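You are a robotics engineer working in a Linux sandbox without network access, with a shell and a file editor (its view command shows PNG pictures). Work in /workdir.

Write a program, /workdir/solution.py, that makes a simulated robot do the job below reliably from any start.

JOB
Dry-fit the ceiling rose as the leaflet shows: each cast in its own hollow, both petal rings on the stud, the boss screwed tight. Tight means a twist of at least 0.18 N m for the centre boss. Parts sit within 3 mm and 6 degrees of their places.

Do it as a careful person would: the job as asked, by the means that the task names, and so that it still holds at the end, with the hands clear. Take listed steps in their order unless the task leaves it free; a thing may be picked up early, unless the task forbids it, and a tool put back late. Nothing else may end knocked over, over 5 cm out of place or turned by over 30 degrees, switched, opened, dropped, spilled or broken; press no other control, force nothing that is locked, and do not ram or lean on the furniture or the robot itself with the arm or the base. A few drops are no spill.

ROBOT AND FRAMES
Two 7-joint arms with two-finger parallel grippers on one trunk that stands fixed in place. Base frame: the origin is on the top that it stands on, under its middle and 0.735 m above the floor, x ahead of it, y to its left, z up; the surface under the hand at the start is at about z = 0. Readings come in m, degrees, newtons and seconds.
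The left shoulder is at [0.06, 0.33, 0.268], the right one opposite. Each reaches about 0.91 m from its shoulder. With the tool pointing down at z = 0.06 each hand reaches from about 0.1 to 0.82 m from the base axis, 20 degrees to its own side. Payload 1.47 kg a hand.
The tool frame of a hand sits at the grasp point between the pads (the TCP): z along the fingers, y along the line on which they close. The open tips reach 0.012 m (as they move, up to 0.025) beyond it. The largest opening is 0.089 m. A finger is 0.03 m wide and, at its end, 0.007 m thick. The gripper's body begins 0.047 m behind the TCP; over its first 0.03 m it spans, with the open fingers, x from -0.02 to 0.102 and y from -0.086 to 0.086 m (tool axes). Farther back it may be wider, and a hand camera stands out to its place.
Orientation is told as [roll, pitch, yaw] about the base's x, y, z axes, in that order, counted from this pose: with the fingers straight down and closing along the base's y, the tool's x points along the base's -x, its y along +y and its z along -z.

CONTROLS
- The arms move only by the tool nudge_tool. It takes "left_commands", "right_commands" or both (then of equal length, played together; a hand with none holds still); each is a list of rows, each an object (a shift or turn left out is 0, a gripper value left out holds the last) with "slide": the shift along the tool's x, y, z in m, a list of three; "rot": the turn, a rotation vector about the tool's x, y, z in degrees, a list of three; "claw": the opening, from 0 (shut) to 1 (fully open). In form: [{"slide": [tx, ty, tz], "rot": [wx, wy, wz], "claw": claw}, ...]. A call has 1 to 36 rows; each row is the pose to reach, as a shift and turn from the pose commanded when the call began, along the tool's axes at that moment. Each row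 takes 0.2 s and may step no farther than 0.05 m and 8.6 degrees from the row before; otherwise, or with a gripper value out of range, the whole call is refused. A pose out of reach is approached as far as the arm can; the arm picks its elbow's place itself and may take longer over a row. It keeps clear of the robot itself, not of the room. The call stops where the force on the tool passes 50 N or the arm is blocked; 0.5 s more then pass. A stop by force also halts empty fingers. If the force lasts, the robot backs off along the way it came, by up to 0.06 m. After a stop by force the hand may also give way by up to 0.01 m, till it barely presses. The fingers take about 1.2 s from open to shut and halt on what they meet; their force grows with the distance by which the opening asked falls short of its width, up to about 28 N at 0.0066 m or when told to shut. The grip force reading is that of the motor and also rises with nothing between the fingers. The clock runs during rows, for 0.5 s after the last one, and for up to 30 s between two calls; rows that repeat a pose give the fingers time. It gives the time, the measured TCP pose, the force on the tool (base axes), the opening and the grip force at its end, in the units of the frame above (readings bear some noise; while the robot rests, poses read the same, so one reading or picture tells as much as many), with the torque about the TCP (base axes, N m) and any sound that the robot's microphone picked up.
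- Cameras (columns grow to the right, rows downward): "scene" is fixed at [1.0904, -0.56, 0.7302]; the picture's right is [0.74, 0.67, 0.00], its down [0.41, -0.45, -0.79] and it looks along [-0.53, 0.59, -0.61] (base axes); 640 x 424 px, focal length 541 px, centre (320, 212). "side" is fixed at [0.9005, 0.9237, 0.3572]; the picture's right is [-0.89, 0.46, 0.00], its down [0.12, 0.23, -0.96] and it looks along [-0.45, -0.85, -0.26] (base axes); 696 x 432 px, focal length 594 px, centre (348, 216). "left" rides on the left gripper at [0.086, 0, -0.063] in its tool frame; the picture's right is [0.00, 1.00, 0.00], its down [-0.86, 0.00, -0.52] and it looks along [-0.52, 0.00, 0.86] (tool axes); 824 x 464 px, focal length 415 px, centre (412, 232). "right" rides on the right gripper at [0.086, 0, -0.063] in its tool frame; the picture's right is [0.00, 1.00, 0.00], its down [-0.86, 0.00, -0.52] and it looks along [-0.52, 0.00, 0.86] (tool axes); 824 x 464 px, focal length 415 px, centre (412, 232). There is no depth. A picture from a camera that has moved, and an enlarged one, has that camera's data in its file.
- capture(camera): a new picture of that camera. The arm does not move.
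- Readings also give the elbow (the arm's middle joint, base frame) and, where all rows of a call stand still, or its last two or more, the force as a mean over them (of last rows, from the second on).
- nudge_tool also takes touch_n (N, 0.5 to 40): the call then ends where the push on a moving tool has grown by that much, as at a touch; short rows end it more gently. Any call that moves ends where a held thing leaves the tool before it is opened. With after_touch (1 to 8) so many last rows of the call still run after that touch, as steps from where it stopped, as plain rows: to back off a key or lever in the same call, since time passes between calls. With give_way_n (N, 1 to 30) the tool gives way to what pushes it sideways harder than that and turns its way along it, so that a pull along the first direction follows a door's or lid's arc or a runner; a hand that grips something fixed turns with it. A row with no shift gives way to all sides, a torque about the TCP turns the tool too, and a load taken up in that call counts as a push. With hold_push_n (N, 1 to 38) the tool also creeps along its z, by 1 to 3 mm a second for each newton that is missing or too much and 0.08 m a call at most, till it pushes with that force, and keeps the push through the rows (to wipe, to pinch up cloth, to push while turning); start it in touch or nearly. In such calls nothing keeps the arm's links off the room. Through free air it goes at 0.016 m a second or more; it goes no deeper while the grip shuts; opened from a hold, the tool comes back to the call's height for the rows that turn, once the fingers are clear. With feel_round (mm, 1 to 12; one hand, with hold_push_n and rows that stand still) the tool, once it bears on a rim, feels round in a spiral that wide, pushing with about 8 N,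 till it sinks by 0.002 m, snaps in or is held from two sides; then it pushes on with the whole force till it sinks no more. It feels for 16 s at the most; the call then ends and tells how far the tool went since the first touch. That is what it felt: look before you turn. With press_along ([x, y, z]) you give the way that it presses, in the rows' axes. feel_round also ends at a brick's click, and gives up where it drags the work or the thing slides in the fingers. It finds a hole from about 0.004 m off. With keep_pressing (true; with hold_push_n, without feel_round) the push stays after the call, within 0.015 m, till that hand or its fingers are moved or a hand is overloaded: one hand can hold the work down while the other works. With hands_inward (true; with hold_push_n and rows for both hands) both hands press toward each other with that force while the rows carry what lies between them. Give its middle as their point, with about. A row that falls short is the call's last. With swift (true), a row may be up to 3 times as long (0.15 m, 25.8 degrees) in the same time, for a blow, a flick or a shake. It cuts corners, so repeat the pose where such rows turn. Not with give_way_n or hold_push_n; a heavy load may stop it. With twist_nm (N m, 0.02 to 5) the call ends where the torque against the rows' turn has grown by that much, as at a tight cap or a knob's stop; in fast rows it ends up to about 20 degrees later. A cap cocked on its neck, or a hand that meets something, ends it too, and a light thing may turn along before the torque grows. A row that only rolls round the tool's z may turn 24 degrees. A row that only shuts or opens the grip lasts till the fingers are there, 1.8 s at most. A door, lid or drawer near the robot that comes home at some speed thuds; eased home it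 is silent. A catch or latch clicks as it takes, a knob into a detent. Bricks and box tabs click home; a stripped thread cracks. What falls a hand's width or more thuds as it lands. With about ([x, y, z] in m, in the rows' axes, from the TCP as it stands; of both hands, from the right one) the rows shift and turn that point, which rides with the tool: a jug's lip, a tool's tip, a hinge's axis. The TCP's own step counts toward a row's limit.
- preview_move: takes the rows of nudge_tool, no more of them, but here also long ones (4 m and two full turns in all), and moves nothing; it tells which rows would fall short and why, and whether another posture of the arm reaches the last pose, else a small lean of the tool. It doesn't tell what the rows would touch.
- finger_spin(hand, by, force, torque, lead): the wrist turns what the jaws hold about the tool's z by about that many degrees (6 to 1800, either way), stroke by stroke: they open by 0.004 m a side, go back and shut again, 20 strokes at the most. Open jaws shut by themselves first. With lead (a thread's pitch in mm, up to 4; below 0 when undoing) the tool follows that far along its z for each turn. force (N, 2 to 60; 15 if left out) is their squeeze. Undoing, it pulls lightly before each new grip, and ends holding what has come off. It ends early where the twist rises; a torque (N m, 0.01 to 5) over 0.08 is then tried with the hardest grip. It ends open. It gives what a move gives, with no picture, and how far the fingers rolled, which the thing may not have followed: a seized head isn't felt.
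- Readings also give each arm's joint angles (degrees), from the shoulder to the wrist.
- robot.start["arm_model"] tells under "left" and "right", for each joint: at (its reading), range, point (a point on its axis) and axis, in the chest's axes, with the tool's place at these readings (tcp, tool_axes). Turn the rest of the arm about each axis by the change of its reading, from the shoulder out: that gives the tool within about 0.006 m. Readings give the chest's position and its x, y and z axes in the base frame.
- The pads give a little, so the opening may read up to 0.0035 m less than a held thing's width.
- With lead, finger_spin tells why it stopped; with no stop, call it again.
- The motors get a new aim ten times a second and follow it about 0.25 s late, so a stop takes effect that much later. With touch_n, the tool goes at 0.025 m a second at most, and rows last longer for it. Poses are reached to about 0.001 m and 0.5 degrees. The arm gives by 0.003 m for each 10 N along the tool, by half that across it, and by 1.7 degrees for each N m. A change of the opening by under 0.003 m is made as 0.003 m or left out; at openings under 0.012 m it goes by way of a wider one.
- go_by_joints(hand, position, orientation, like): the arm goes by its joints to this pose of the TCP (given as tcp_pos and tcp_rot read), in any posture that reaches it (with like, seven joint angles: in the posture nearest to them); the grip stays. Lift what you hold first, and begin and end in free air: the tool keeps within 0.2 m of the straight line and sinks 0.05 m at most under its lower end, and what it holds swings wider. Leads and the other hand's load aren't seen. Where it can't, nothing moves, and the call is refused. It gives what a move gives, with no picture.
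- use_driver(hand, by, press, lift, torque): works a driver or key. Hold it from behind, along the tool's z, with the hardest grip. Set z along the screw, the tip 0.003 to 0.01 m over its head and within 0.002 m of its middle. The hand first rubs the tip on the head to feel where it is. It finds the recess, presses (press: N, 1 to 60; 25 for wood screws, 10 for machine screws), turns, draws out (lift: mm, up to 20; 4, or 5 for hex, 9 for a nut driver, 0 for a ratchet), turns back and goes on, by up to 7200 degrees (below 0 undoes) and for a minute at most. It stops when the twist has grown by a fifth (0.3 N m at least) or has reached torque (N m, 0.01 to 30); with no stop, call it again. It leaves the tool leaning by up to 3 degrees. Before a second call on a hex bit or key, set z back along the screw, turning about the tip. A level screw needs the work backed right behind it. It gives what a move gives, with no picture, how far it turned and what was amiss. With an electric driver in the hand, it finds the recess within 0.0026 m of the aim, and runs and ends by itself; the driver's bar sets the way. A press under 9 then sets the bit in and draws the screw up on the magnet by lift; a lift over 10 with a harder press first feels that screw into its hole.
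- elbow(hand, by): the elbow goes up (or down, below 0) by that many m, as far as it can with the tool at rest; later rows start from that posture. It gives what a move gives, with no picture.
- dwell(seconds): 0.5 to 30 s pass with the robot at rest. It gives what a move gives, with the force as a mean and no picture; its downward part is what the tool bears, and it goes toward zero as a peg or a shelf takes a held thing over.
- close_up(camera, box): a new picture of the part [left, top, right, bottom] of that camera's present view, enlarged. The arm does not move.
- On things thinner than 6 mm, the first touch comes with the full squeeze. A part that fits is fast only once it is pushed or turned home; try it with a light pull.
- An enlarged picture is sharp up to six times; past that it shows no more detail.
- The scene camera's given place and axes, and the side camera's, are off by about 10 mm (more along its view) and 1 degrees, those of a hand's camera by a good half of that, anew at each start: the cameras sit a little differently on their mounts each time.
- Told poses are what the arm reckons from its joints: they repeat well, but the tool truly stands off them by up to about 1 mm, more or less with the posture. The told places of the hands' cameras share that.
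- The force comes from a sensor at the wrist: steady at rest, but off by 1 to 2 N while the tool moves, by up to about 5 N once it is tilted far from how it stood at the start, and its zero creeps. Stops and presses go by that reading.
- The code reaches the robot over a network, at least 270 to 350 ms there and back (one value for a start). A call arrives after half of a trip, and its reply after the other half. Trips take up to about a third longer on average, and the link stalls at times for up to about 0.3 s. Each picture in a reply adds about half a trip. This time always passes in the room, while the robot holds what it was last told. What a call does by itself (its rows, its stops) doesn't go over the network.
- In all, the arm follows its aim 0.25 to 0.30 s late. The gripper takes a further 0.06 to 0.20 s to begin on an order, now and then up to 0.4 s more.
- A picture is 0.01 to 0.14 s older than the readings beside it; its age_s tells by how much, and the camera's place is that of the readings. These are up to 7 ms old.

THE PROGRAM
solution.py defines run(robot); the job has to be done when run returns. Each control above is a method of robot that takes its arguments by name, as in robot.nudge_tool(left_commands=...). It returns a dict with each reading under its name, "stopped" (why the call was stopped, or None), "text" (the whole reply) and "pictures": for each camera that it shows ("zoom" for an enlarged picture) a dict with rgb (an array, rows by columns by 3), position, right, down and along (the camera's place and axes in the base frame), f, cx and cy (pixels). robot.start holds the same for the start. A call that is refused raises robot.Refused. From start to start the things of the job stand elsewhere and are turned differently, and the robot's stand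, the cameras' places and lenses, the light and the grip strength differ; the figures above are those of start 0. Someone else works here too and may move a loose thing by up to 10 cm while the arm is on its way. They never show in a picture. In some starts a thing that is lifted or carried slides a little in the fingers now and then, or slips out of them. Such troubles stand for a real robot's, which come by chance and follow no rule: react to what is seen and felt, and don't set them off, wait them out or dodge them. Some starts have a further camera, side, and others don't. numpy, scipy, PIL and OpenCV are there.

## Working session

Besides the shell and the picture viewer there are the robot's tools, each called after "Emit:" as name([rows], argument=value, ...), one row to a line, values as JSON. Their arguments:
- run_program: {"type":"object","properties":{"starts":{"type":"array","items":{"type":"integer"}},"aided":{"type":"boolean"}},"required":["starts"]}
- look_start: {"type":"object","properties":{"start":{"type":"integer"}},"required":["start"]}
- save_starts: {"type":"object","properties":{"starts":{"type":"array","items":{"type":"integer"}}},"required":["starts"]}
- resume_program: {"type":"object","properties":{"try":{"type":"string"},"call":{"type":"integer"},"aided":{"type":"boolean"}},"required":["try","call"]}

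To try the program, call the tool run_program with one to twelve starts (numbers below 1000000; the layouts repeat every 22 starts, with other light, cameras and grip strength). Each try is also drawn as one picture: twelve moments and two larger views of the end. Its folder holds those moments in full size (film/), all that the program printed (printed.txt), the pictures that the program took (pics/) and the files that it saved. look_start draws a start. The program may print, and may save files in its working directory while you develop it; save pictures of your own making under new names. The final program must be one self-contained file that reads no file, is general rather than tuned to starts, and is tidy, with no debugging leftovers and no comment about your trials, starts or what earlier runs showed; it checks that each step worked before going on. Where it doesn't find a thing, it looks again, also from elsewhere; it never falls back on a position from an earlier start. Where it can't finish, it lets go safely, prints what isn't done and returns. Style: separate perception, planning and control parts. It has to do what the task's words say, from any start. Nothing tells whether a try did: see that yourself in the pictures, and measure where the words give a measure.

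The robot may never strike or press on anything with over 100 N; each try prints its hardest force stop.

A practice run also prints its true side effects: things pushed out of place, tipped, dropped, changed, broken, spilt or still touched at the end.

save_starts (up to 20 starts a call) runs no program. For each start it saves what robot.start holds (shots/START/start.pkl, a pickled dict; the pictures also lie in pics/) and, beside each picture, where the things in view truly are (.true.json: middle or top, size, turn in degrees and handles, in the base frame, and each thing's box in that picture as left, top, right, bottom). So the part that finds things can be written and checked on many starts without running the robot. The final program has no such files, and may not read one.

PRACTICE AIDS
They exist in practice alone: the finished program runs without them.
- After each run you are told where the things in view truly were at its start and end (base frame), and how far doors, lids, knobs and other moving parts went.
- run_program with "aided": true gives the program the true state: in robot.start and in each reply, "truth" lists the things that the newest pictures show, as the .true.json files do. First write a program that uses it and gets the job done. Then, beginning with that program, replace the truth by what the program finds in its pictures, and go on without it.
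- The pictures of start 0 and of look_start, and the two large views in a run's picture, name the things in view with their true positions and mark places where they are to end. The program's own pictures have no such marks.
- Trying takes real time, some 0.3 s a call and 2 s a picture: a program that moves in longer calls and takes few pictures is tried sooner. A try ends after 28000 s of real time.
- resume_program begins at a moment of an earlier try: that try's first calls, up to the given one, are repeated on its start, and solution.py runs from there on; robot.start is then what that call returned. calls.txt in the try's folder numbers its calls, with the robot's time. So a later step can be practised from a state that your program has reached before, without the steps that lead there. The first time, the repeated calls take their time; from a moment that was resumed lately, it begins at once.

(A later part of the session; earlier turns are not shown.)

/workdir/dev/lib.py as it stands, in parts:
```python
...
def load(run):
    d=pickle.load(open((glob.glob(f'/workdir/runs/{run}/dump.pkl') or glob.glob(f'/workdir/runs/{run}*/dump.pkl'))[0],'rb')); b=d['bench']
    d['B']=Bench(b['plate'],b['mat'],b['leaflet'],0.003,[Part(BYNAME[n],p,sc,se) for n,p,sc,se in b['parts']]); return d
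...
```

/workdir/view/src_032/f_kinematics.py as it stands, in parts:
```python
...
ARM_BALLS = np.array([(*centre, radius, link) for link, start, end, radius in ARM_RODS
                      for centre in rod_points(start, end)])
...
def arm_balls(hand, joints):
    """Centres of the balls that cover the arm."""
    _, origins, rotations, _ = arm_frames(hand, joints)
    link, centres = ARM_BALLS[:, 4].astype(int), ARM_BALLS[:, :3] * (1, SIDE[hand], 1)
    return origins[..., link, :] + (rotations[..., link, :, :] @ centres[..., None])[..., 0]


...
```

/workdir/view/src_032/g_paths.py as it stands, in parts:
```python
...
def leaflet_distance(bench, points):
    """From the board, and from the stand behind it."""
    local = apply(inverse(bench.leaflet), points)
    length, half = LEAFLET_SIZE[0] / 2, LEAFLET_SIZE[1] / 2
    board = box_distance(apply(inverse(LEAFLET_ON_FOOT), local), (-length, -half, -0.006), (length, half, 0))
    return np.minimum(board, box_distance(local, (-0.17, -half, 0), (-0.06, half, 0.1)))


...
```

View /workdir/runs/036_start43/film.png

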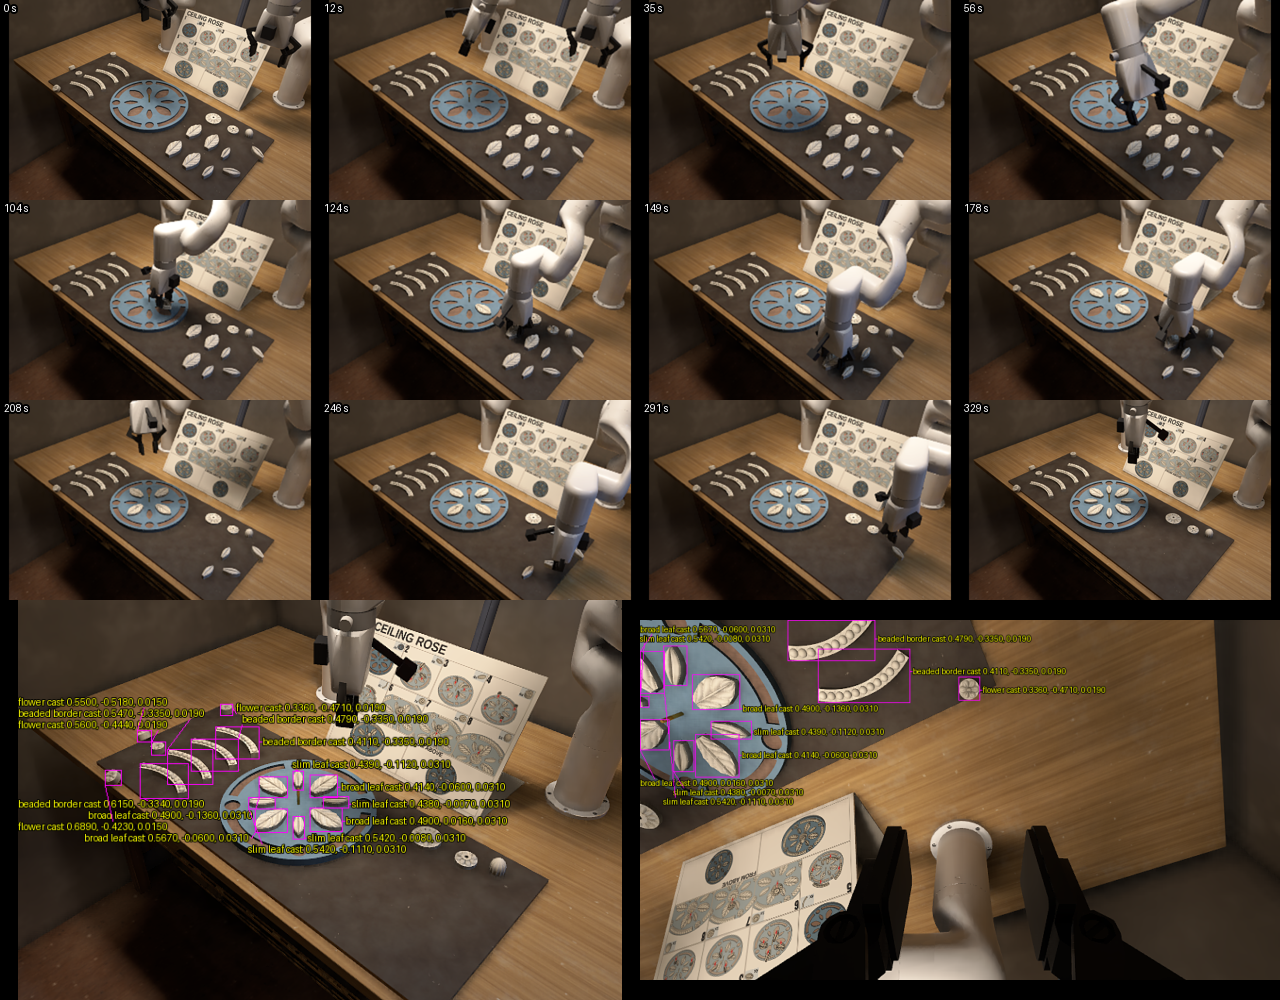

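```bash
cd /workdir; cat > dev/t71.py <<'E'
exec(open('/workdir/dev/lib.py').read())
for run in ('036_start43','036_start54'):
    d=load(run); B=d['B']; J=d['joints']
    print(run,'j1:',np.arange(-50,41,10))
    for j2 in range(-35,80,10):
        q=np.tile([0.,j2,0,90,0,70,0],(10,1)); q[:,0]=np.arange(-50,41,10)
        c=arm_balls('left',q); up=ARM_BALLS[:,4]<=1
        g=(leaflet_distance(B,c[:,up])-ARM_BALLS[up,3])
        print(j2,np.round(g.min(1)*1000,1),g.argmin(1))
print(ARM_BALLS[ARM_BALLS[:,4]<=1])
E
python dev/t71.py; cat src/d_bench.py | sed -n 1,140p
```

```text
036_start43 j1: [-50 -40 -30 -20 -10   0  10  20  30  40]
-35 [ 7.   4.5  7.8  7.7  3.2  5.4 13.3 25.  38.6 52.9] [8 8 7 2 2 2 2 2 2 2]
-25 [ 9.   6.1  7.1  7.2  3.   5.4 13.7 25.4 39.1 53.4] [8 8 7 2 2 2 2 2 2 2]
-15 [11.5  7.2  6.6  6.9  3.3  6.3 14.9 26.8 40.4 54.8] [8 7 7 2 2 2 2 2 2 2]
-5 [10.7  5.5  6.2  6.7  4.1  7.9 16.8 28.9 42.6 56.8] [7 7 7 2 2 2 2 2 2 2]
5 [ 8.6  4.2  6.1  6.7  5.3 10.  19.5 31.8 45.4 59.6] [7 7 7 2 2 2 2 2 2 2]
15 [ 7.   3.3  6.2  6.9  6.8 11.  19.1 30.5 43.7 57.6] [7 7 7 2 2 3 3 3 3 3]
25 [ 6.1  2.9  6.4  7.3  6.1  8.4 16.2 27.6 40.9 53.8] [7 7 7 2 3 3 3 3 3 4]
35 [ 6.   3.1  6.9  7.8  4.6  6.4 14.1 21.5 32.2 45.2] [7 7 7 2 3 3 3 4 4 4]
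45 [ 6.7  3.8  7.5  8.5  3.5  5.1  6.7 12.8 23.7 34.7] [7 7 7 2 3 3 4 4 4 5]
55 [ 8.1  5.   8.3  7.9  2.9  1.2 -0.5  3.5  9.5 17.4] [ 7  7  7  3  3  4  4  5  5 12]
65 [ 10.1   6.6   7.8   7.4   2.8  -2.9  -6.3 -10.8  -4.9  -0.8] [ 7  7  2  3  3  4  4  5  5 12]
75 [ 12.5   8.5   7.2   7.1   3.2  -5.1 -13.7 -23.3 -20.8 -17.1] [ 7  7  2  3  3  4  5  5  6 12]
036_start54 j1: [-50 -40 -30 -20 -10   0  10  20  30  40]
-35 [ 8.3  4.   5.1  7.5  3.6  2.7  8.4 18.8 31.7 45.8] [8 8 8 7 2 2 2 2 2 2]
-25 [10.2  5.7  6.1  7.8  3.3  2.7  8.7 19.2 32.2 46.3] [8 8 7 7 2 2 2 2 2 2]
-15 [12.7  7.7  5.2  8.1  3.3  3.3  9.7 20.5 33.6 47.7] [8 7 7 7 2 2 2 2 2 2]
-5 [12.4  6.   4.3  8.4  3.6  4.6 11.6 22.6 35.7 49.8] [7 7 7 2 2 2 2 2 2 2]
5 [10.6  4.5  3.6  7.8  4.2  6.4 14.1 25.4 38.6 52.6] [7 7 7 2 2 2 2 2 2 2]
15 [ 9.1  3.3  3.3  7.2  5.2  8.2 14.3 24.5 37.  50.7] [7 7 7 2 2 3 3 3 3 3]
25 [ 8.2  2.7  3.3  6.9  6.1  5.9 11.5 21.5 34.2 47.6] [7 7 7 2 3 3 3 3 3 4]
35 [ 7.8  2.7  3.6  6.8  4.9  4.   9.3 17.3 26.5 38.6] [7 7 7 2 3 3 3 4 4 4]
45 [ 8.2  3.5  4.3  6.9  4.1  2.7  4.8  8.8 17.8 29.3] [7 7 7 2 3 3 4 4 4 5]
55 [ 9.4  4.8  5.3  7.2  3.5  2.2 -1.8  1.   5.5 14.8] [7 7 7 2 3 3 4 4 5 5]
65 [ 11.3   6.4   6.5   7.5   3.2  -0.9  -6.8 -10.8  -9.1   1.3] [ 7  7  7  2  3  4  4  5  5 12]
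75 [ 13.8   8.4   6.1   7.8   3.3  -2.7  -9.6 -22.3 -22.4 -17.7] [7 7 2 2 3 4 4 5 5 6]
[[ 0.     -0.004   0.      0.058   0.    ]
 [ 0.      0.03    0.      0.058   0.    ]
 [ 0.018   0.08   -0.015   0.045   1.    ]
 [ 0.0165  0.08    0.0183  0.045   1.    ]
 [ 0.015   0.08    0.0515  0.045   1.    ]
 [ 0.0135  0.08    0.0848  0.045   1.    ]
 [ 0.012   0.08    0.118   0.045   1.    ]
 [-0.018   0.08   -0.015   0.045   1.    ]
 [-0.0165  0.08    0.0183  0.045   1.    ]
 [-0.015   0.08    0.0515  0.045   1.    ]
 [-0.0135  0.08    0.0848  0.045   1.    ]
 [-0.012   0.08    0.118   0.045   1.    ]
 [ 0.014   0.035   0.11    0.047   1.    ]
 [-0.014   0.035   0.11    0.047   1.    ]
 [ 0.      0.      0.11    0.047   1.    ]
 [ 0.      0.      0.1367  0.047   1.    ]
 [ 0.      0.      0.1633  0.047   1.    ]
 [ 0.      0.      0.19    0.047   1.    ]]


# ======================================================================================
# Perception: the plate, the mat and the leaflet
# ======================================================================================

LEAFLET_ON_FOOT = make_pose(3 * MM * EZ, turn(EY, 90 - LEAFLET_LEAN)) @ make_pose((-LEAFLET_SIZE[0] / 2, 0, 0))
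PLATE_RIM = Sheet([circle(PLATE_RADIUS, 60)], PLATE.tint, 1)


@dataclass(eq=False)
class Part:
    shape: Solid
    pose: np.ndarray
    score: float = 1.0
    seat: int = None
    sighting: View = None

    @property
    def middle(self):
        return apply(self.pose, self.shape.middle[None])[0]


@dataclass
class Bench:
    """What is known of the table: where the fixtures are, to within a doubt, and the parts."""
    plate: np.ndarray
    mat: np.ndarray
    leaflet: np.ndarray
    doubt: float
    parts: list = field(default_factory=list)

    def ground(self, points, spread=0.0):
        """The height of the table, mat or plate under points, the last two grown by a spread."""
        return np.where(self.over_plate(points, spread), PLATE_TOP, np.where(self.over_mat(points, spread), MAT_TOP, 0))

    def over_mat(self, points, spread=0.0):
        return np.all(np.abs((points - self.mat[:3, 3]) @ self.mat[:3, :2]) < MAT_SIZE / 2 + spread, -1)

    def over_plate(self, points, spread=0.0):
        return np.linalg.norm(points[..., :2] - self.plate[:2, 3], axis=-1) < PLATE_RADIUS + spread

    def move_plate(self, plate):
        motion = levelled(plate, PLATE_TOP) @ inverse(self.plate)
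        self.plate = motion @ self.plate
        for part in self.parts:
            part.pose = part.pose if part.seat is None else motion @ part.pose

    def seat_pose(self, shape, seat):
        return self.plate @ SEATS[shape][seat]

    def free_seats(self, shape):
        taken = [part.seat for part in self.parts if part.shape is shape]
        return [seat for seat in range(len(SEATS[shape])) if seat not in taken]

    def loose(self, shape=None):
        return [part for part in self.parts if shape in (None, part.shape) and part.seat is None]

    def seated(self):
        return [part for part in self.parts if part.seat is not None]

    def trusted(self):
        """The seated parts, and for each free seat the best seen loose one, if it was seen well."""
        good = sorted((part for part in self.loose() if part.score > 0.5), key=lambda part: -part.score)
        kinds = [[part for part in good if part.shape is shape][:len(self.free_seats(shape))] for shape in SEATS]
        return sum(kinds, self.seated())

    def lacks(self, shape):
        return len(self.loose(shape)) < len(self.free_seats(shape))

    def next_shape(self):
        return next((shape for shape in SEATS if self.free_seats(shape)), None)

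    def others(self, part):
        return [other for other in self.parts if other is not part]


def levelled(pose, z):
    return flat_pose(pose[0, 3], pose[1, 3], z, yaw_of(pose))


def pose_grid(centre, shifts, yaws):
    """Poses shifted level from a centre pose and turned about the vertical through it."""
    x, y, yaw = (values.ravel() for values in np.meshgrid(shifts, shifts, yaws))
    return make_pose(centre[:3, 3] + np.c_[x, y, 0 * x], turn(EZ, yaw) @ centre[:3, :3])


def best_sheet_pose(sheet, views, poses, gap):
    """Of many poses, the one that puts the sheet's tint inside its outline and none outside."""
    some = slice(None, None, max(1, len(sheet.points) // 150))
    merit = np.zeros(len(poses))
    for view, batch in itertools.product(views, np.array_split(np.arange(len(poses)), 1 + len(poses) // 4000)):
        level = int(np.clip(np.log2(gap * view.f / np.linalg.norm(poses[0, :3, 3] - view.eye)) - 1, 0, 3))
        sides = [view.project(apply(poses[batch], sheet.points[some] + side * sheet.inward[some]))[0]
                 for side in (gap, -gap)]
        inner, outer = (tinted(view.colours(pixels, level), sheet.tint).clip(0) for pixels in sides)
        step = ((inner - outer) / (np.maximum(inner, outer) + 30)).clip(-0.3, 0.5)
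        merit[batch] += np.mean(step * view.frames(sides[0]) * view.frames(sides[1]), 1)
    return poses[merit.argmax()]


def search_sheet(sheet, views, poses, gap):
    pose = best_sheet_pose(sheet, views, poses, gap)
    for size in (gap, gap / 2):
        near = pose_grid(pose, np.linspace(-1.5, 1.5, 7) * size, np.linspace(-1, 1, 9) * size / (2 * MM))
        pose = best_sheet_pose(sheet, views, near, size / 2)
    return pose


def find_plate(view, guess, span, in_front=()):
    """Search the plate within a span of a guess. Of its four like turns, take the guess's."""
    pose = best_sheet_pose(PLATE_RIM, [view], pose_grid(guess, np.arange(-span, span, 0.012), [0]), 12 * MM)
    pose = search_sheet(PLATE, [view], pose_grid(pose, np.linspace(-18, 18, 10) * MM, np.arange(-44, 45, 4)), 5 * MM)
    fit = fit_shape(PLATE, pose, [view], 4 * MM, (20, 20, 20, 2, 2, 5), in_front=in_front)
    return fit if fit.score > 0.45 and fit.count > 100 else None


def find_mat(views, plate):
    poses = pose_grid(levelled(plate, MAT_TOP), np.linspace(-0.048, 0.048, 9), np.arange(0, 180, 3))
    mat = fit_shape(MAT, search_sheet(MAT, views, poses, 10 * MM), views, 6 * MM, (20, 20, 0.3, 0.05, 0.05, 3)).pose
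    return flat_pose(*mat[:2, 3], MAT_TOP, yaw_of(mat) + 180 * (mat[:3, 0] @ mat[:3, 3] < 0))


def find_leaflet(views, mat):
    """The leaflet stands behind the mat. Its pose is that of the middle of its lower edge."""
    behind = mat @ make_pose((-MAT_SIZE[0] / 2 - 0.06, 0, -MAT_TOP)) @ LEAFLET_ON_FOOT
    poses = pose_grid(behind, np.linspace(-0.16, 0.16, 29), np.arange(-15, 16, 3))
    fit = fit_shape(LEAFLET, search_sheet(LEAFLET, views, poses, 10 * MM), views, 8 * MM, (20, 20, 1, 0.5, 0.5, 3))
    return levelled(fit.pose @ inverse(LEAFLET_ON_FOOT), 0)


def first_impression(view):
    """The bench roughly, from a camera whose own place is only roughly known."""
    fit = find_plate(view, flat_pose(0.5, 0, PLATE_TOP, 0), 0.45)
    if fit is None:
        return None
    plate = levelled(fit.pose, PLATE_TOP)
    view.pose = plate @ inverse(fit.pose) @ view.pose
    mat = find_mat([view], plate)
    return Bench(plate, mat, find_leaflet([view], mat), doubt=0.035)
```

```bash
cd /workdir; cat src/h_grasps.py; cat dev/ed.py; cat dev/t55.py | head -40
```

```text
# ======================================================================================
# Planning: how to hold a part, and where to take it
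# ======================================================================================

APPROACH = 0.07       # the hand comes in, and leaves, so far along its fingers
LIFT = 0.035          # a part is raised so far, and hovers so far over where it goes
RELEASE_SPARE = 8 * MM
SKEWS = (0, 20, -20, 35, -35, 50, -50)
UPRIGHT, SIDEWAYS, AS_IT_LIES = range(3)  # how a part is set down on the mat


def backed(tools, distance):
    return tools @ make_pose(-distance * EZ)


def tool_tilt(tools):
    return angle_between(tools[..., :3, 2], -EZ)


def entry_depth(shape):
    """How far a part goes down from where it enters its hollow, or meets the stud, to its seat."""
    return STUD_HEIGHT - SEATS[shape][0, 2, 3] if on_stud(shape) else HOLLOW_DEPTH


def hover_height(shape):
    return max(LIFT, entry_depth(shape) + 15 * MM)


@dataclass
class Grips:
    """Ways to hold a part: the tool's poses in the part's frame, the widths there, and their costs."""
    poses: np.ndarray
    widths: np.ndarray
    costs: np.ndarray

    def __getitem__(self, k):
        return Grips(self.poses[k], self.widths[k], self.costs[k])

    def __add__(self, more):
        return Grips(np.r_[self.poses, more.poses], np.r_[self.widths, more.widths], np.r_[self.costs, more.costs])


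@functools.cache
def all_grips(shape):
    """The pads lie on the part's walls along a grip line. The hand may be pitched about that line, set
    aside along the pads, and take more or less of the wall than the part's seat just leaves free."""
    free = shape.wall - 2 * MM - (0.2 * (shape.wall - 6 * MM) if on_stud(shape) else HOLLOW_DEPTH)
    lines = shape.grip_lines or [(np.zeros(3), way, 2 * shape.high[0]) for way in range(0, 180, 15)]
    pitches = [0, *np.outer([10, 20, *range(30, 180, 15)], [1, -1]).ravel(), 180]
    wall = np.arange(0.25 * MM, shape.wall, 0.5 * MM) - shape.wall + free / 2
    rows = []
    for pitch, aside, more in itertools.product(pitches, np.array([0, 11, -11]) * MM, np.array([0, -1, -2, 3.5]) * MM):
        pitched = turn(EY, pitch) @ TOOL_DOWN
        on_pad = (np.abs(aside + wall * pitched[2, 0]) < 15 * MM) & (wall * pitched[2, 2] < free / 2 + more)
        if on_pad.sum() * 0.5 * MM < 4 * MM or (abs(pitch) > 40 and more < 0):
            continue
        for (point, way, width), flip in itertools.product(lines, (-90, 90)):
            rotation = turn(EZ, way + flip) @ pitched
            place = point + (shape.wall - free / 2) * EZ + rotation @ (-aside, 0, free / 2 + more - fingertip(width))
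            cost = 40 * abs(aside) + max(50 * more, -200 * more) + 12 * abs(point[1]) + (width > 3 * shape.high[1])
            rows.append((make_pose(place, rotation), width, cost))
    grips = Grips(*map(np.array, zip(*rows)))
    return grips[box_gap(grips.poses, HAND_BOXES, shape.shell, 0.01) >= 0.01]


def pinches(part):
    """Grips from straight above on a part as it lies, in the ways in which the jaws come to rest on it."""
    ways = np.arange(0, 180, 6)
    points = (apply(part.pose, part.shape.points) - part.middle) @ turn(EZ, ways)
    across = np.where(np.abs(points[..., 1]) < 15 * MM, points[..., 0], np.nan)
    low, high = np.nanmin(across, 1), np.nanmax(across, 1)
    widths, rows = high - low, []
    for k in np.flatnonzero((widths <= np.roll(widths, 1)) & (widths <= np.roll(widths, -1))):
        centre = part.middle + turn(EZ, ways[k]) @ EX * (low[k] + high[k]) / 2
        for flip, aside, depth in itertools.product((-90, 90), np.array([0, 11, -11]) * MM, np.array([4, 1, -1]) * MM):
            rotation = turn(EZ, ways[k] + flip) @ TOOL_DOWN
            tool = make_pose(centre + rotation @ (-aside, 0, depth - fingertip(widths[k])), rotation)
            rows.append((inverse(part.pose) @ tool, widths[k], 40 * (abs(aside) + widths[k]) - 200 * depth))
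    return Grips(*map(np.array, zip(*rows)))


def lowest_of_hand(tools, widths):
    corners = np.array([[box_corners(*box) for box in hand_boxes(width)] for width in np.unique(widths)])
    own = corners.reshape(len(corners), -1, 3)[np.unique(widths, return_inverse=True)[1]]
    return apply(tools, own)[..., 2].min(-1)


def hand_costs(bench, tools, widths, spare, parts, least=1.4 * MM):
    """The cost of coming close to things on the way in and as the fingers move; infinite at a touch."""
    costs = np.zeros(len(tools))
    for width, (back, gape) in itertools.product(
            np.unique(widths), [(0, 0), (0, spare), (0.015, spare), (0.04, spare), (APPROACH, spare)]):
        k = np.flatnonzero((widths == width) & np.isfinite(costs))
        if len(k):
            ground, things = hand_gaps(bench, backed(tools[k], back), min(width + gape, FULL_OPENING), parts, 8 * MM)
            touch = np.minimum(ground, things) < least
            costs[k] = np.where(touch, np.inf, np.maximum(costs[k], (8 * MM - things) / (4 * MM)))
    return costs


def arm_costs(reach, tools, costs, rise):
    """Add the cost of the arm's posture. Also give its joints when backed off, and when raised."""
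    costs, (drawn_back, raised) = np.array(costs), np.zeros((2, len(tools), 7))
    k = np.flatnonzero(np.isfinite(costs))
    joints, found = reach.postures(tools[k])
    costs[k], k, joints = np.where(found, costs[k], np.inf), k[found], joints[found]
    if len(k):
        for store, poses in ((drawn_back, backed(tools[k], APPROACH)), (raised, shifted(tools[k], rise * EZ))):
            store[k], solved = solve_joints(reach.hand, poses, near=joints)
            costs[k[~solved | (reach.arm_room(store[k]) < -MM)]] = np.inf
        cramped = (12 - np.minimum(joints - JOINT_LOW, JOINT_HIGH - joints).min(1)).clip(0) / 10
        costs[k] += np.abs(joints[:, 2]) / 80 + cramped + (20 - np.abs(joints[:, 5])).clip(0) / 10
    return costs, drawn_back, raised


def picking_tools(part, grips, skew):
    """The tool's poses in these grips. With a skew the fingers come down askew and turn
    the part into the grip as they close; a border that leans they also set level."""
    if not skew:
        return part.pose @ grips
    tools = (levelled(part.pose, part.pose[2, 3]) if part.shape is BORDER else part.pose) @ grips
    tips = make_pose(backed(tools, -0.02)[..., :3, 3])
    return tips @ flat_pose(0, 0, 0, skew) @ inverse(tips) @ tools


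def release_attitudes(part, grips, way):
    """Stacks of attitudes, one for each grip, in which the part might be let go."""
    if way == AS_IT_LIES:
        return [np.tile(part.pose[:3, :3], (len(grips.poses), 1, 1))]
    leans = [90, -90] if way == SIDEWAYS else [0, 15, -15, 30, -30, 45, -45, 60, -60]
    return [Rotation.from_rotvec(grips.poses[:, :3, 1] * np.radians(lean)).as_matrix() for lean in leans]


def settles_upright(shape, rotations):
    """Whether a part that is let go in these attitudes tips back onto its bottom."""
    toes = (shape.corners - shape.middle)[(rotations[:, 2] @ shape.corners.T).argmin(1)]
    toward_lean = np.sum((rotations @ toes[..., None])[:, :2, 0] * unit(rotations[:, :2, 2]), 1)
    return (toward_lean > 3 * MM) | (rotations[:, 2, 2] > 0.99)


def clear_of_grip(grips, grip, width):
    """Which of the grips leave room for another hand that holds the part."""
    shares = np.array(list(itertools.product(np.linspace(0, 1, 5), repeat=3)))
    points = apply(grip, np.vstack([low + shares * (high - low) for low, high in hand_boxes(width + RELEASE_SPARE)]))
    openings = np.minimum(grips.widths + 16 * MM, FULL_OPENING)
    return np.array([min(box_gap(pose[None], hand_boxes(opening), points, 0.01)[0] for opening in (narrow, wide)) > 4 * MM
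                     for pose, narrow, wide in zip(grips.poses, grips.widths, openings)])


def meeting_poses(bench, shape, grips):
    """Poses of a part over the mat in which the left and the right hand's grips come from their own sides."""
    between = Rotation.align_vectors([EY], [grips["right"][:3, 2] - grips["left"][:3, 2]])[0].as_matrix()
    choices = itertools.product((0.3, 0.4, 0.5), (-0.12, 0, 0.12), (0.14, 0.18, 0.24), (-30, 0, 30), range(0, 360, 30))
    *place, heading, roll = map(np.array, zip(*choices))
    rotations = turn(EZ, heading) @ turn(EY, roll) @ between
    poses = make_pose(np.transpose(place) - rotations @ shape.middle, rotations)
    return poses[bench.over_mat(poses[:, :3, 3]) & np.all([tool_tilt(poses @ grip) < 95 for grip in grips.values()], 0)]


@dataclass
class Pick:
    """A grip, the opening to come in with and the posture to come in from."""
    hand: str
    grip: np.ndarray
    width: float
    opening: float
    joints: np.ndarray
    skew: float = 0

    def tool(self, part):
        return picking_tools(part, self.grip, self.skew)


@dataclass
class Drop:
    """Where a part is let go, in which seat if any, and the posture that holds it above there.
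    Or the posture that holds it out, and the pick by which the other hand takes it."""
    pose: np.ndarray
    seat: int
    joints: np.ndarray
    take: Pick = None


class Transfers:
    """Plans how an arm takes a part to a seat, or else to a better place on the mat."""

    def __init__(self, bench, reaches, failed=()):
        """Failed are the tool's poses in grips that have not worked."""
        self.bench, self.reaches, self.failed = bench, reaches, failed

    def picks(self, reach, part, grips, skew=0):
        """The grips by which the arm can take the part, cheapest first, and the picks for them."""
        tools, others = picking_tools(part, grips.poses, skew), self.bench.others(part)
        usable = tool_tilt(tools) < 62
        grips, tools = grips[usable], tools[usable]
        spares = np.full(len(tools), (16 + abs(skew)) * MM)
        costs = hand_costs(self.bench, tools, grips.widths, (16 + abs(skew)) * MM, others)
        if skew:
            costs += hand_costs(self.bench, tools, grips.widths + spares, 0, [part], 3 * MM)
        tight = np.flatnonzero((costs > 0.7) & (skew == 0))
        narrow = hand_costs(self.bench, tools[tight], grips.widths[tight], 8 * MM, others) + 0.7
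        spares[tight[narrow < costs[tight]]], costs[tight] = 8 * MM, np.minimum(narrow, costs[tight])
        costs += grips.costs + tool_tilt(tools) / 30
        for failed in self.failed:
            costs += 2 * close_poses(tools, failed, 0.02, 12)
        costs, joints, _ = arm_costs(reach, tools, costs, LIFT)
        costs += travel(reach.joints, joints) / 400
        costs -= close_poses(backed(tools, APPROACH), tool_pose(reach.hand, reach.joints), 0.01, 7)
        openings = np.minimum(grips.widths + spares, FULL_OPENING)
        order = np.argsort(costs)[:np.isfinite(costs).sum()]
        return (replace(grips, costs=costs)[order],
                [Pick(reach.hand, grips.poses[k], grips.widths[k], openings[k], joints[k], skew) for k in order])

    def seatings(self, reach, shape, grips, others, start_joints, least=1.4 * MM):
        """The cheapest way to a free seat, as cost, number of the grip and drop."""
        box = np.array([[shape.low, shape.high]])
        loose = [apply(other.pose, other.shape.shell) for other in others if other.seat is None]
        turns = flat_pose(0, 0, 0, np.linspace(0, 360, shape.likenesses, endpoint=False))
        goals = [(seat, self.bench.seat_pose(shape, seat) @ turned) for seat in self.bench.free_seats(shape) for turned in turns]
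        seats, poses = map(np.array, zip(*goals))
        blocked = box_gap(poses, box, np.vstack([np.zeros((0, 3)), *loose]), MM) < 0
        k, goal = (index.ravel() for index in np.indices((len(grips.costs), len(goals))))
        tools = poses[goal] @ grips.poses[k]
        near = [other for other in others if self.bench.over_plate(other.middle, 0.15)]
        costs = hand_costs(self.bench, tools, grips.widths[k], RELEASE_SPARE, near, least) + np.where(blocked[goal], np.inf, 0)
        costs, _, joints = arm_costs(reach, tools, costs + grips.costs[k] + tool_tilt(tools) / 15, hover_height(shape))
        costs += travel(start_joints[k], joints) / 200
        best = costs.argmin()
        return costs[best], k[best], Drop(poses[goal[best]], seats[goal[best]], joints[best])

    def to_seat(self, part):
        """The best pick and drop that seat the part at one go, or None."""
        grips = all_grips(part.shape)
        pitch = tool_tilt(grips.poses)
        floor = lowest_of_hand(grips.poses, grips.widths)
        plain = (pitch < 1) & (np.abs(floor - floor[0]) < 0.1 * MM)
        pitched = (pitch > 1) & (pitch < (21 if on_stud(part.shape) else 31))
        best = (np.inf, None)
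        for tier in (plain, pitched & (floor > floor[0] - 0.55 * MM)):
            for reach in self.reaches if best[0] > 2 and tier.any() else ():
                options, picks = self.picks(reach, part, grips[tier])
                if picks:
                    starts = np.array([pick.joints for pick in picks])
                    cost, k, drop = self.seatings(reach, part.shape, options[:60], self.bench.others(part), starts)
                    if cost < best[0]:
                        best = cost, (picks[k], drop)
        return best[1]

    def free_places(self, part, others):
        """Level poses for the part on the mat or on the table at its ends, and their costs: far or cramped ones cost more."""
        bench, shape = self.bench, part.shape
        x, y = np.arange(-5, 6) * 0.028, np.arange(-20, 21) * 0.028
        poses = bench.mat @ flat_pose(*map(np.ravel, np.meshgrid(x, y, 0, np.arange(0, 360, 30))))
        corners = apply(poses, box_corners(shape.low, shape.high)[::2])
        beside = ~bench.over_mat(corners, 0.015).any(1)
        poses[beside, 2, 3] = 0
        inside = apply(inverse(bench.mat), corners)[..., 0].max(1) < MAT_SIZE[0] / 2 - 0.025
        poses = poses[(bench.over_mat(corners, -0.01).all(1) | beside) & inside & ~bench.over_plate(poses[:, :3, 3])]
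        points = np.vstack([apply(bench.plate, PLATE_RIM.points) - 0.01 * EZ, clutter(bench, others)])
        gaps = box_gap(poses, np.array([[shape.low, shape.high]]), points, 0.03)
        detour = np.linalg.norm(poses[:, None, :3, 3] - [bench.plate[:3, 3], part.middle], axis=-1) @ [4, 2]
        costs = np.where(gaps > 0.012, detour + (0.03 - gaps) * 150, np.inf)
        best = np.argsort(costs)[:1000]
        return poses[best], costs[best]

    def rests(self, reach, part, grips, others, way=UPRIGHT):
        """Ways to set the part down, cheap ones first, as the grip's number, the drop and the part at rest."""
        shape, options = part.shape, []
        for rotations in release_attitudes(part, grips, way):
            tools = make_pose(rotation=rotations) @ grips.poses
            heights = np.maximum(-shape.lowest(rotations), 2 * MM - lowest_of_hand(tools, grips.widths))
            fall = heights + (rotations[:, 2] @ shape.middle - shape.middle[2] if way == UPRIGHT else shape.lowest(rotations))
            costs = grips.costs + fall / (3 * MM) + tool_tilt(tools) / 30
            usable = (fall < 25 * MM) & (tool_tilt(tools) < 62) & (settles_upright(shape, rotations) | (way != UPRIGHT))
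            usable &= shape.lowest(rotations) + shape.lowest(-rotations) > -0.06  # never on end
            options += [(costs[k], k, make_pose(heights[k] * EZ, rotations[k])) for k in np.flatnonzero(usable)]
        places, place_costs = self.free_places(part, others)
        for _, k, attitude in sorted(options, key=lambda option: option[0])[:8 if way == UPRIGHT else 3]:
            tools = places @ attitude @ grips.poses[k]
            costs = hand_costs(self.bench, tools, np.full(len(tools), grips.widths[k]), RELEASE_SPARE, others)
            costs, _, joints = arm_costs(reach, tools, costs + place_costs, LIFT)
            costs += np.linalg.norm(rotation_vector(places[:, :3, :3] @ attitude[:3, :3] @ part.pose[:3, :3].T), axis=1) / 6
            for _ in range(4):
                n = costs.argmin()
                if np.isfinite(costs[n]):
                    drop = Drop(places[n] @ attitude, None, joints[n])
                    yield k, drop, Part(shape, places[n] if way == UPRIGHT or tilt_of(attitude) < 45 else drop.pose)
                    costs[close_poses(places, places[n], 0.1, 70)] = np.inf

    def to_mat(self, part, ways=3):
        """A pick and a drop that bring the part to where it can be seated from. Failing that, a part that
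        is upside down is laid on its side, and one that is hemmed in is moved into the open as it lies."""
        others, tilt = self.bench.others(part), tilt_of(part.pose)
        kinds = [(UPRIGHT, skew) for skew in (SKEWS if tilt < 45 and not part.shape.is_round else [0])]
        kinds += [(SIDEWAYS, 0)] * bool(tilt > 100 and part.shape.wall > 0.01) + [(AS_IT_LIES, skew) for skew in SKEWS]
        for way, skew in (kind for kind in kinds if kind[0] < ways):
            grips = pinches(part) + all_grips(part.shape) if way == AS_IT_LIES else all_grips(part.shape)
            options = [(reach, *self.picks(reach, part, grips, skew)) for reach in self.reaches]
            for reach, grips, picks in sorted(options, key=lambda option: option[1].costs.min(initial=np.inf)):
                for k, drop, at_rest in self.rests(reach, part, grips, others, way) if picks else ():
                    afterwards = Transfers(replace(self.bench, parts=[*others, at_rest]), self.reaches)
                    if afterwards.to_seat(at_rest) or afterwards.to_mat(at_rest, way):
                        return picks[k], drop
                if picks and way == AS_IT_LIES:
                    return None
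        return None

    def meeting(self, giver, taker, part, pick, take):
        """The drop by which the part passes between these two grips, or None."""
        grip, width = take.poses, take.widths
        poses = meeting_poses(self.bench, part.shape, {giver.hand: pick.grip, taker.hand: grip})
        opening, held = min(width + 16 * MM, FULL_OPENING), Part(part.shape, inverse(pick.grip))
        costs, _, giving = arm_costs(giver, poses @ pick.grip, 20 * poses[:, 2, 3], 0)
        costs, taking, _ = arm_costs(taker, poses @ grip, costs + travel(pick.joints, giving) / 100, 0)
        for k in np.argsort(costs + np.abs(taking[:, 6]) / 100)[:min(np.isfinite(costs).sum(), 40)]:
            rooms = Router(giver, pick.width, held).room(giving[k, None]), Router(taker, opening).room(taking[k, None])
            if min(room.min() for room in rooms) >= 0:
                return Drop(poses[k], None, giving[k], Pick(taker.hand, grip, width, opening, taking[k]))
        return None

    def to_other_hand(self, part):
        """For a part on its back or its side, a pick and a drop into the other hand, which takes it from its top."""
        grips = all_grips(part.shape)
        takes = grips[tool_tilt(grips.poses) < 1]
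        takes = takes[np.argsort(takes.costs)]
        options = [(cost, pick, giver, taker) for giver, taker in itertools.permutations(self.reaches)
                   for found, picks in [self.picks(giver, part, pinches(part) + grips)]
                   for cost, pick in zip(found.costs, picks)] if tilt_of(part.pose) > 60 else []
        for _, pick, giver, taker in sorted(options, key=lambda option: option[0])[:30]:
            for k in np.flatnonzero(clear_of_grip(takes, pick.grip, pick.width))[:2]:
                if drop := self.meeting(giver, taker, part, pick, takes[k]):
                    return pick, drop
        return None


def screwing_pose(boss, yaw):
    """The tool's pose with the fingers round the boss, straight above the stud."""
    return make_pose(boss[:3, 3] + all_grips(BOSS).poses[0, 2, 3] * EZ, turn(EZ, yaw) @ TOOL_DOWN)


def screwing_posture(reach, boss):
    """The posture over the boss to screw it from, and the room that the elbow has to swing meanwhile."""
    tool, swivels = screwing_pose(boss, 0)[None], range(-40, 41, 10)
    postures, solved = map(np.concatenate, zip(*(solve_joints(reach.hand, tool, swivel) for swivel in swivels)))
    postures[:, 6] = 0
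    free = solved & (postures[:, 0] > reach.turning_range[0]) & (postures[:, 0] < reach.turning_range[1])
    middle = postures[len(postures) // 2]
    over = solve_joints(reach.hand, backed(tool_pose(reach.hand, middle), APPROACH)[None], near=middle)[0][0]
    return over, np.mean(free & (reach.arm_room(postures) >= 0))
import glob
def sub(prefix, old, new, count=1):
    f=glob.glob(f'/workdir/src/{prefix}_*.py')[0]; s=open(f).read()
    assert s.count(old)>=1, (prefix, old[:60])
    assert count!=1 or s.count(old)==1, ('ambiguous', prefix, old[:60])
    open(f,'w').write(s.replace(old,new))
def between(prefix, start, end, new):
    """Replace from start up to (not including) end."""
    f=glob.glob(f'/workdir/src/{prefix}_*.py')[0]; s=open(f).read()
    assert s.count(start)==1, (s.count(start), start)
    a=s.index(start); b=len(s) if end is None else s.index(end,a+1)
    open(f,'w').write(s[:a]+new+s[b:])
exec(open('/workdir/dev/lib.py').read())
def log(*a): pass
def reaches(B):
    P={h:Reach(B,h,np.array([0,0,0,90,0,90,0.]),np.array([0,-30,0,60,0,90,0.])).parked() for h in HANDS}
    return [Reach(B,h,P[h],P[other_hand(h)]) for h in HANDS]
def chain(B,p,verbose=True):
    R=reaches(B); out=[]
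    for step in range(4):
        t=time.time(); T=Transfers(B,R); plan=T.to_seat(p) or T.to_mat(p)
        if not plan: out.append('NONE %.0fs'%(time.time()-t)); break
        pick,drop=plan; out.append('%s w%.0f sk%d t%.0f/%.0f ->%s lean %.0f %.0fs'%(pick.hand[0],pick.width*1e3,pick.skew,tool_tilt(pick.tool(p)),tool_tilt(drop.pose@pick.grip),drop.seat,tilt_of(drop.pose),time.time()-t))
        if drop.seat is not None: break
        up=settles_upright(p.shape,drop.pose[None,:3,:3])[0] and tilt_of(drop.pose)<65
        q=Part(p.shape,levelled(drop.pose,MAT_TOP) if up else drop.pose); B=replace(B,parts=B.others(p)+[q]); p=q
    return out
if __name__=='__main__':
  for run,ks in (('030_start25',[187]),('030_start26',[105]),('030_start31',[177,191,217])):
    for k in ks:
        B=bench_at(run,k); p=max(B.loose(B.next_shape()),key=lambda p:p.score); print(run,k,p.shape.name,round(tilt_of(p.pose)),chain(B,p))
```

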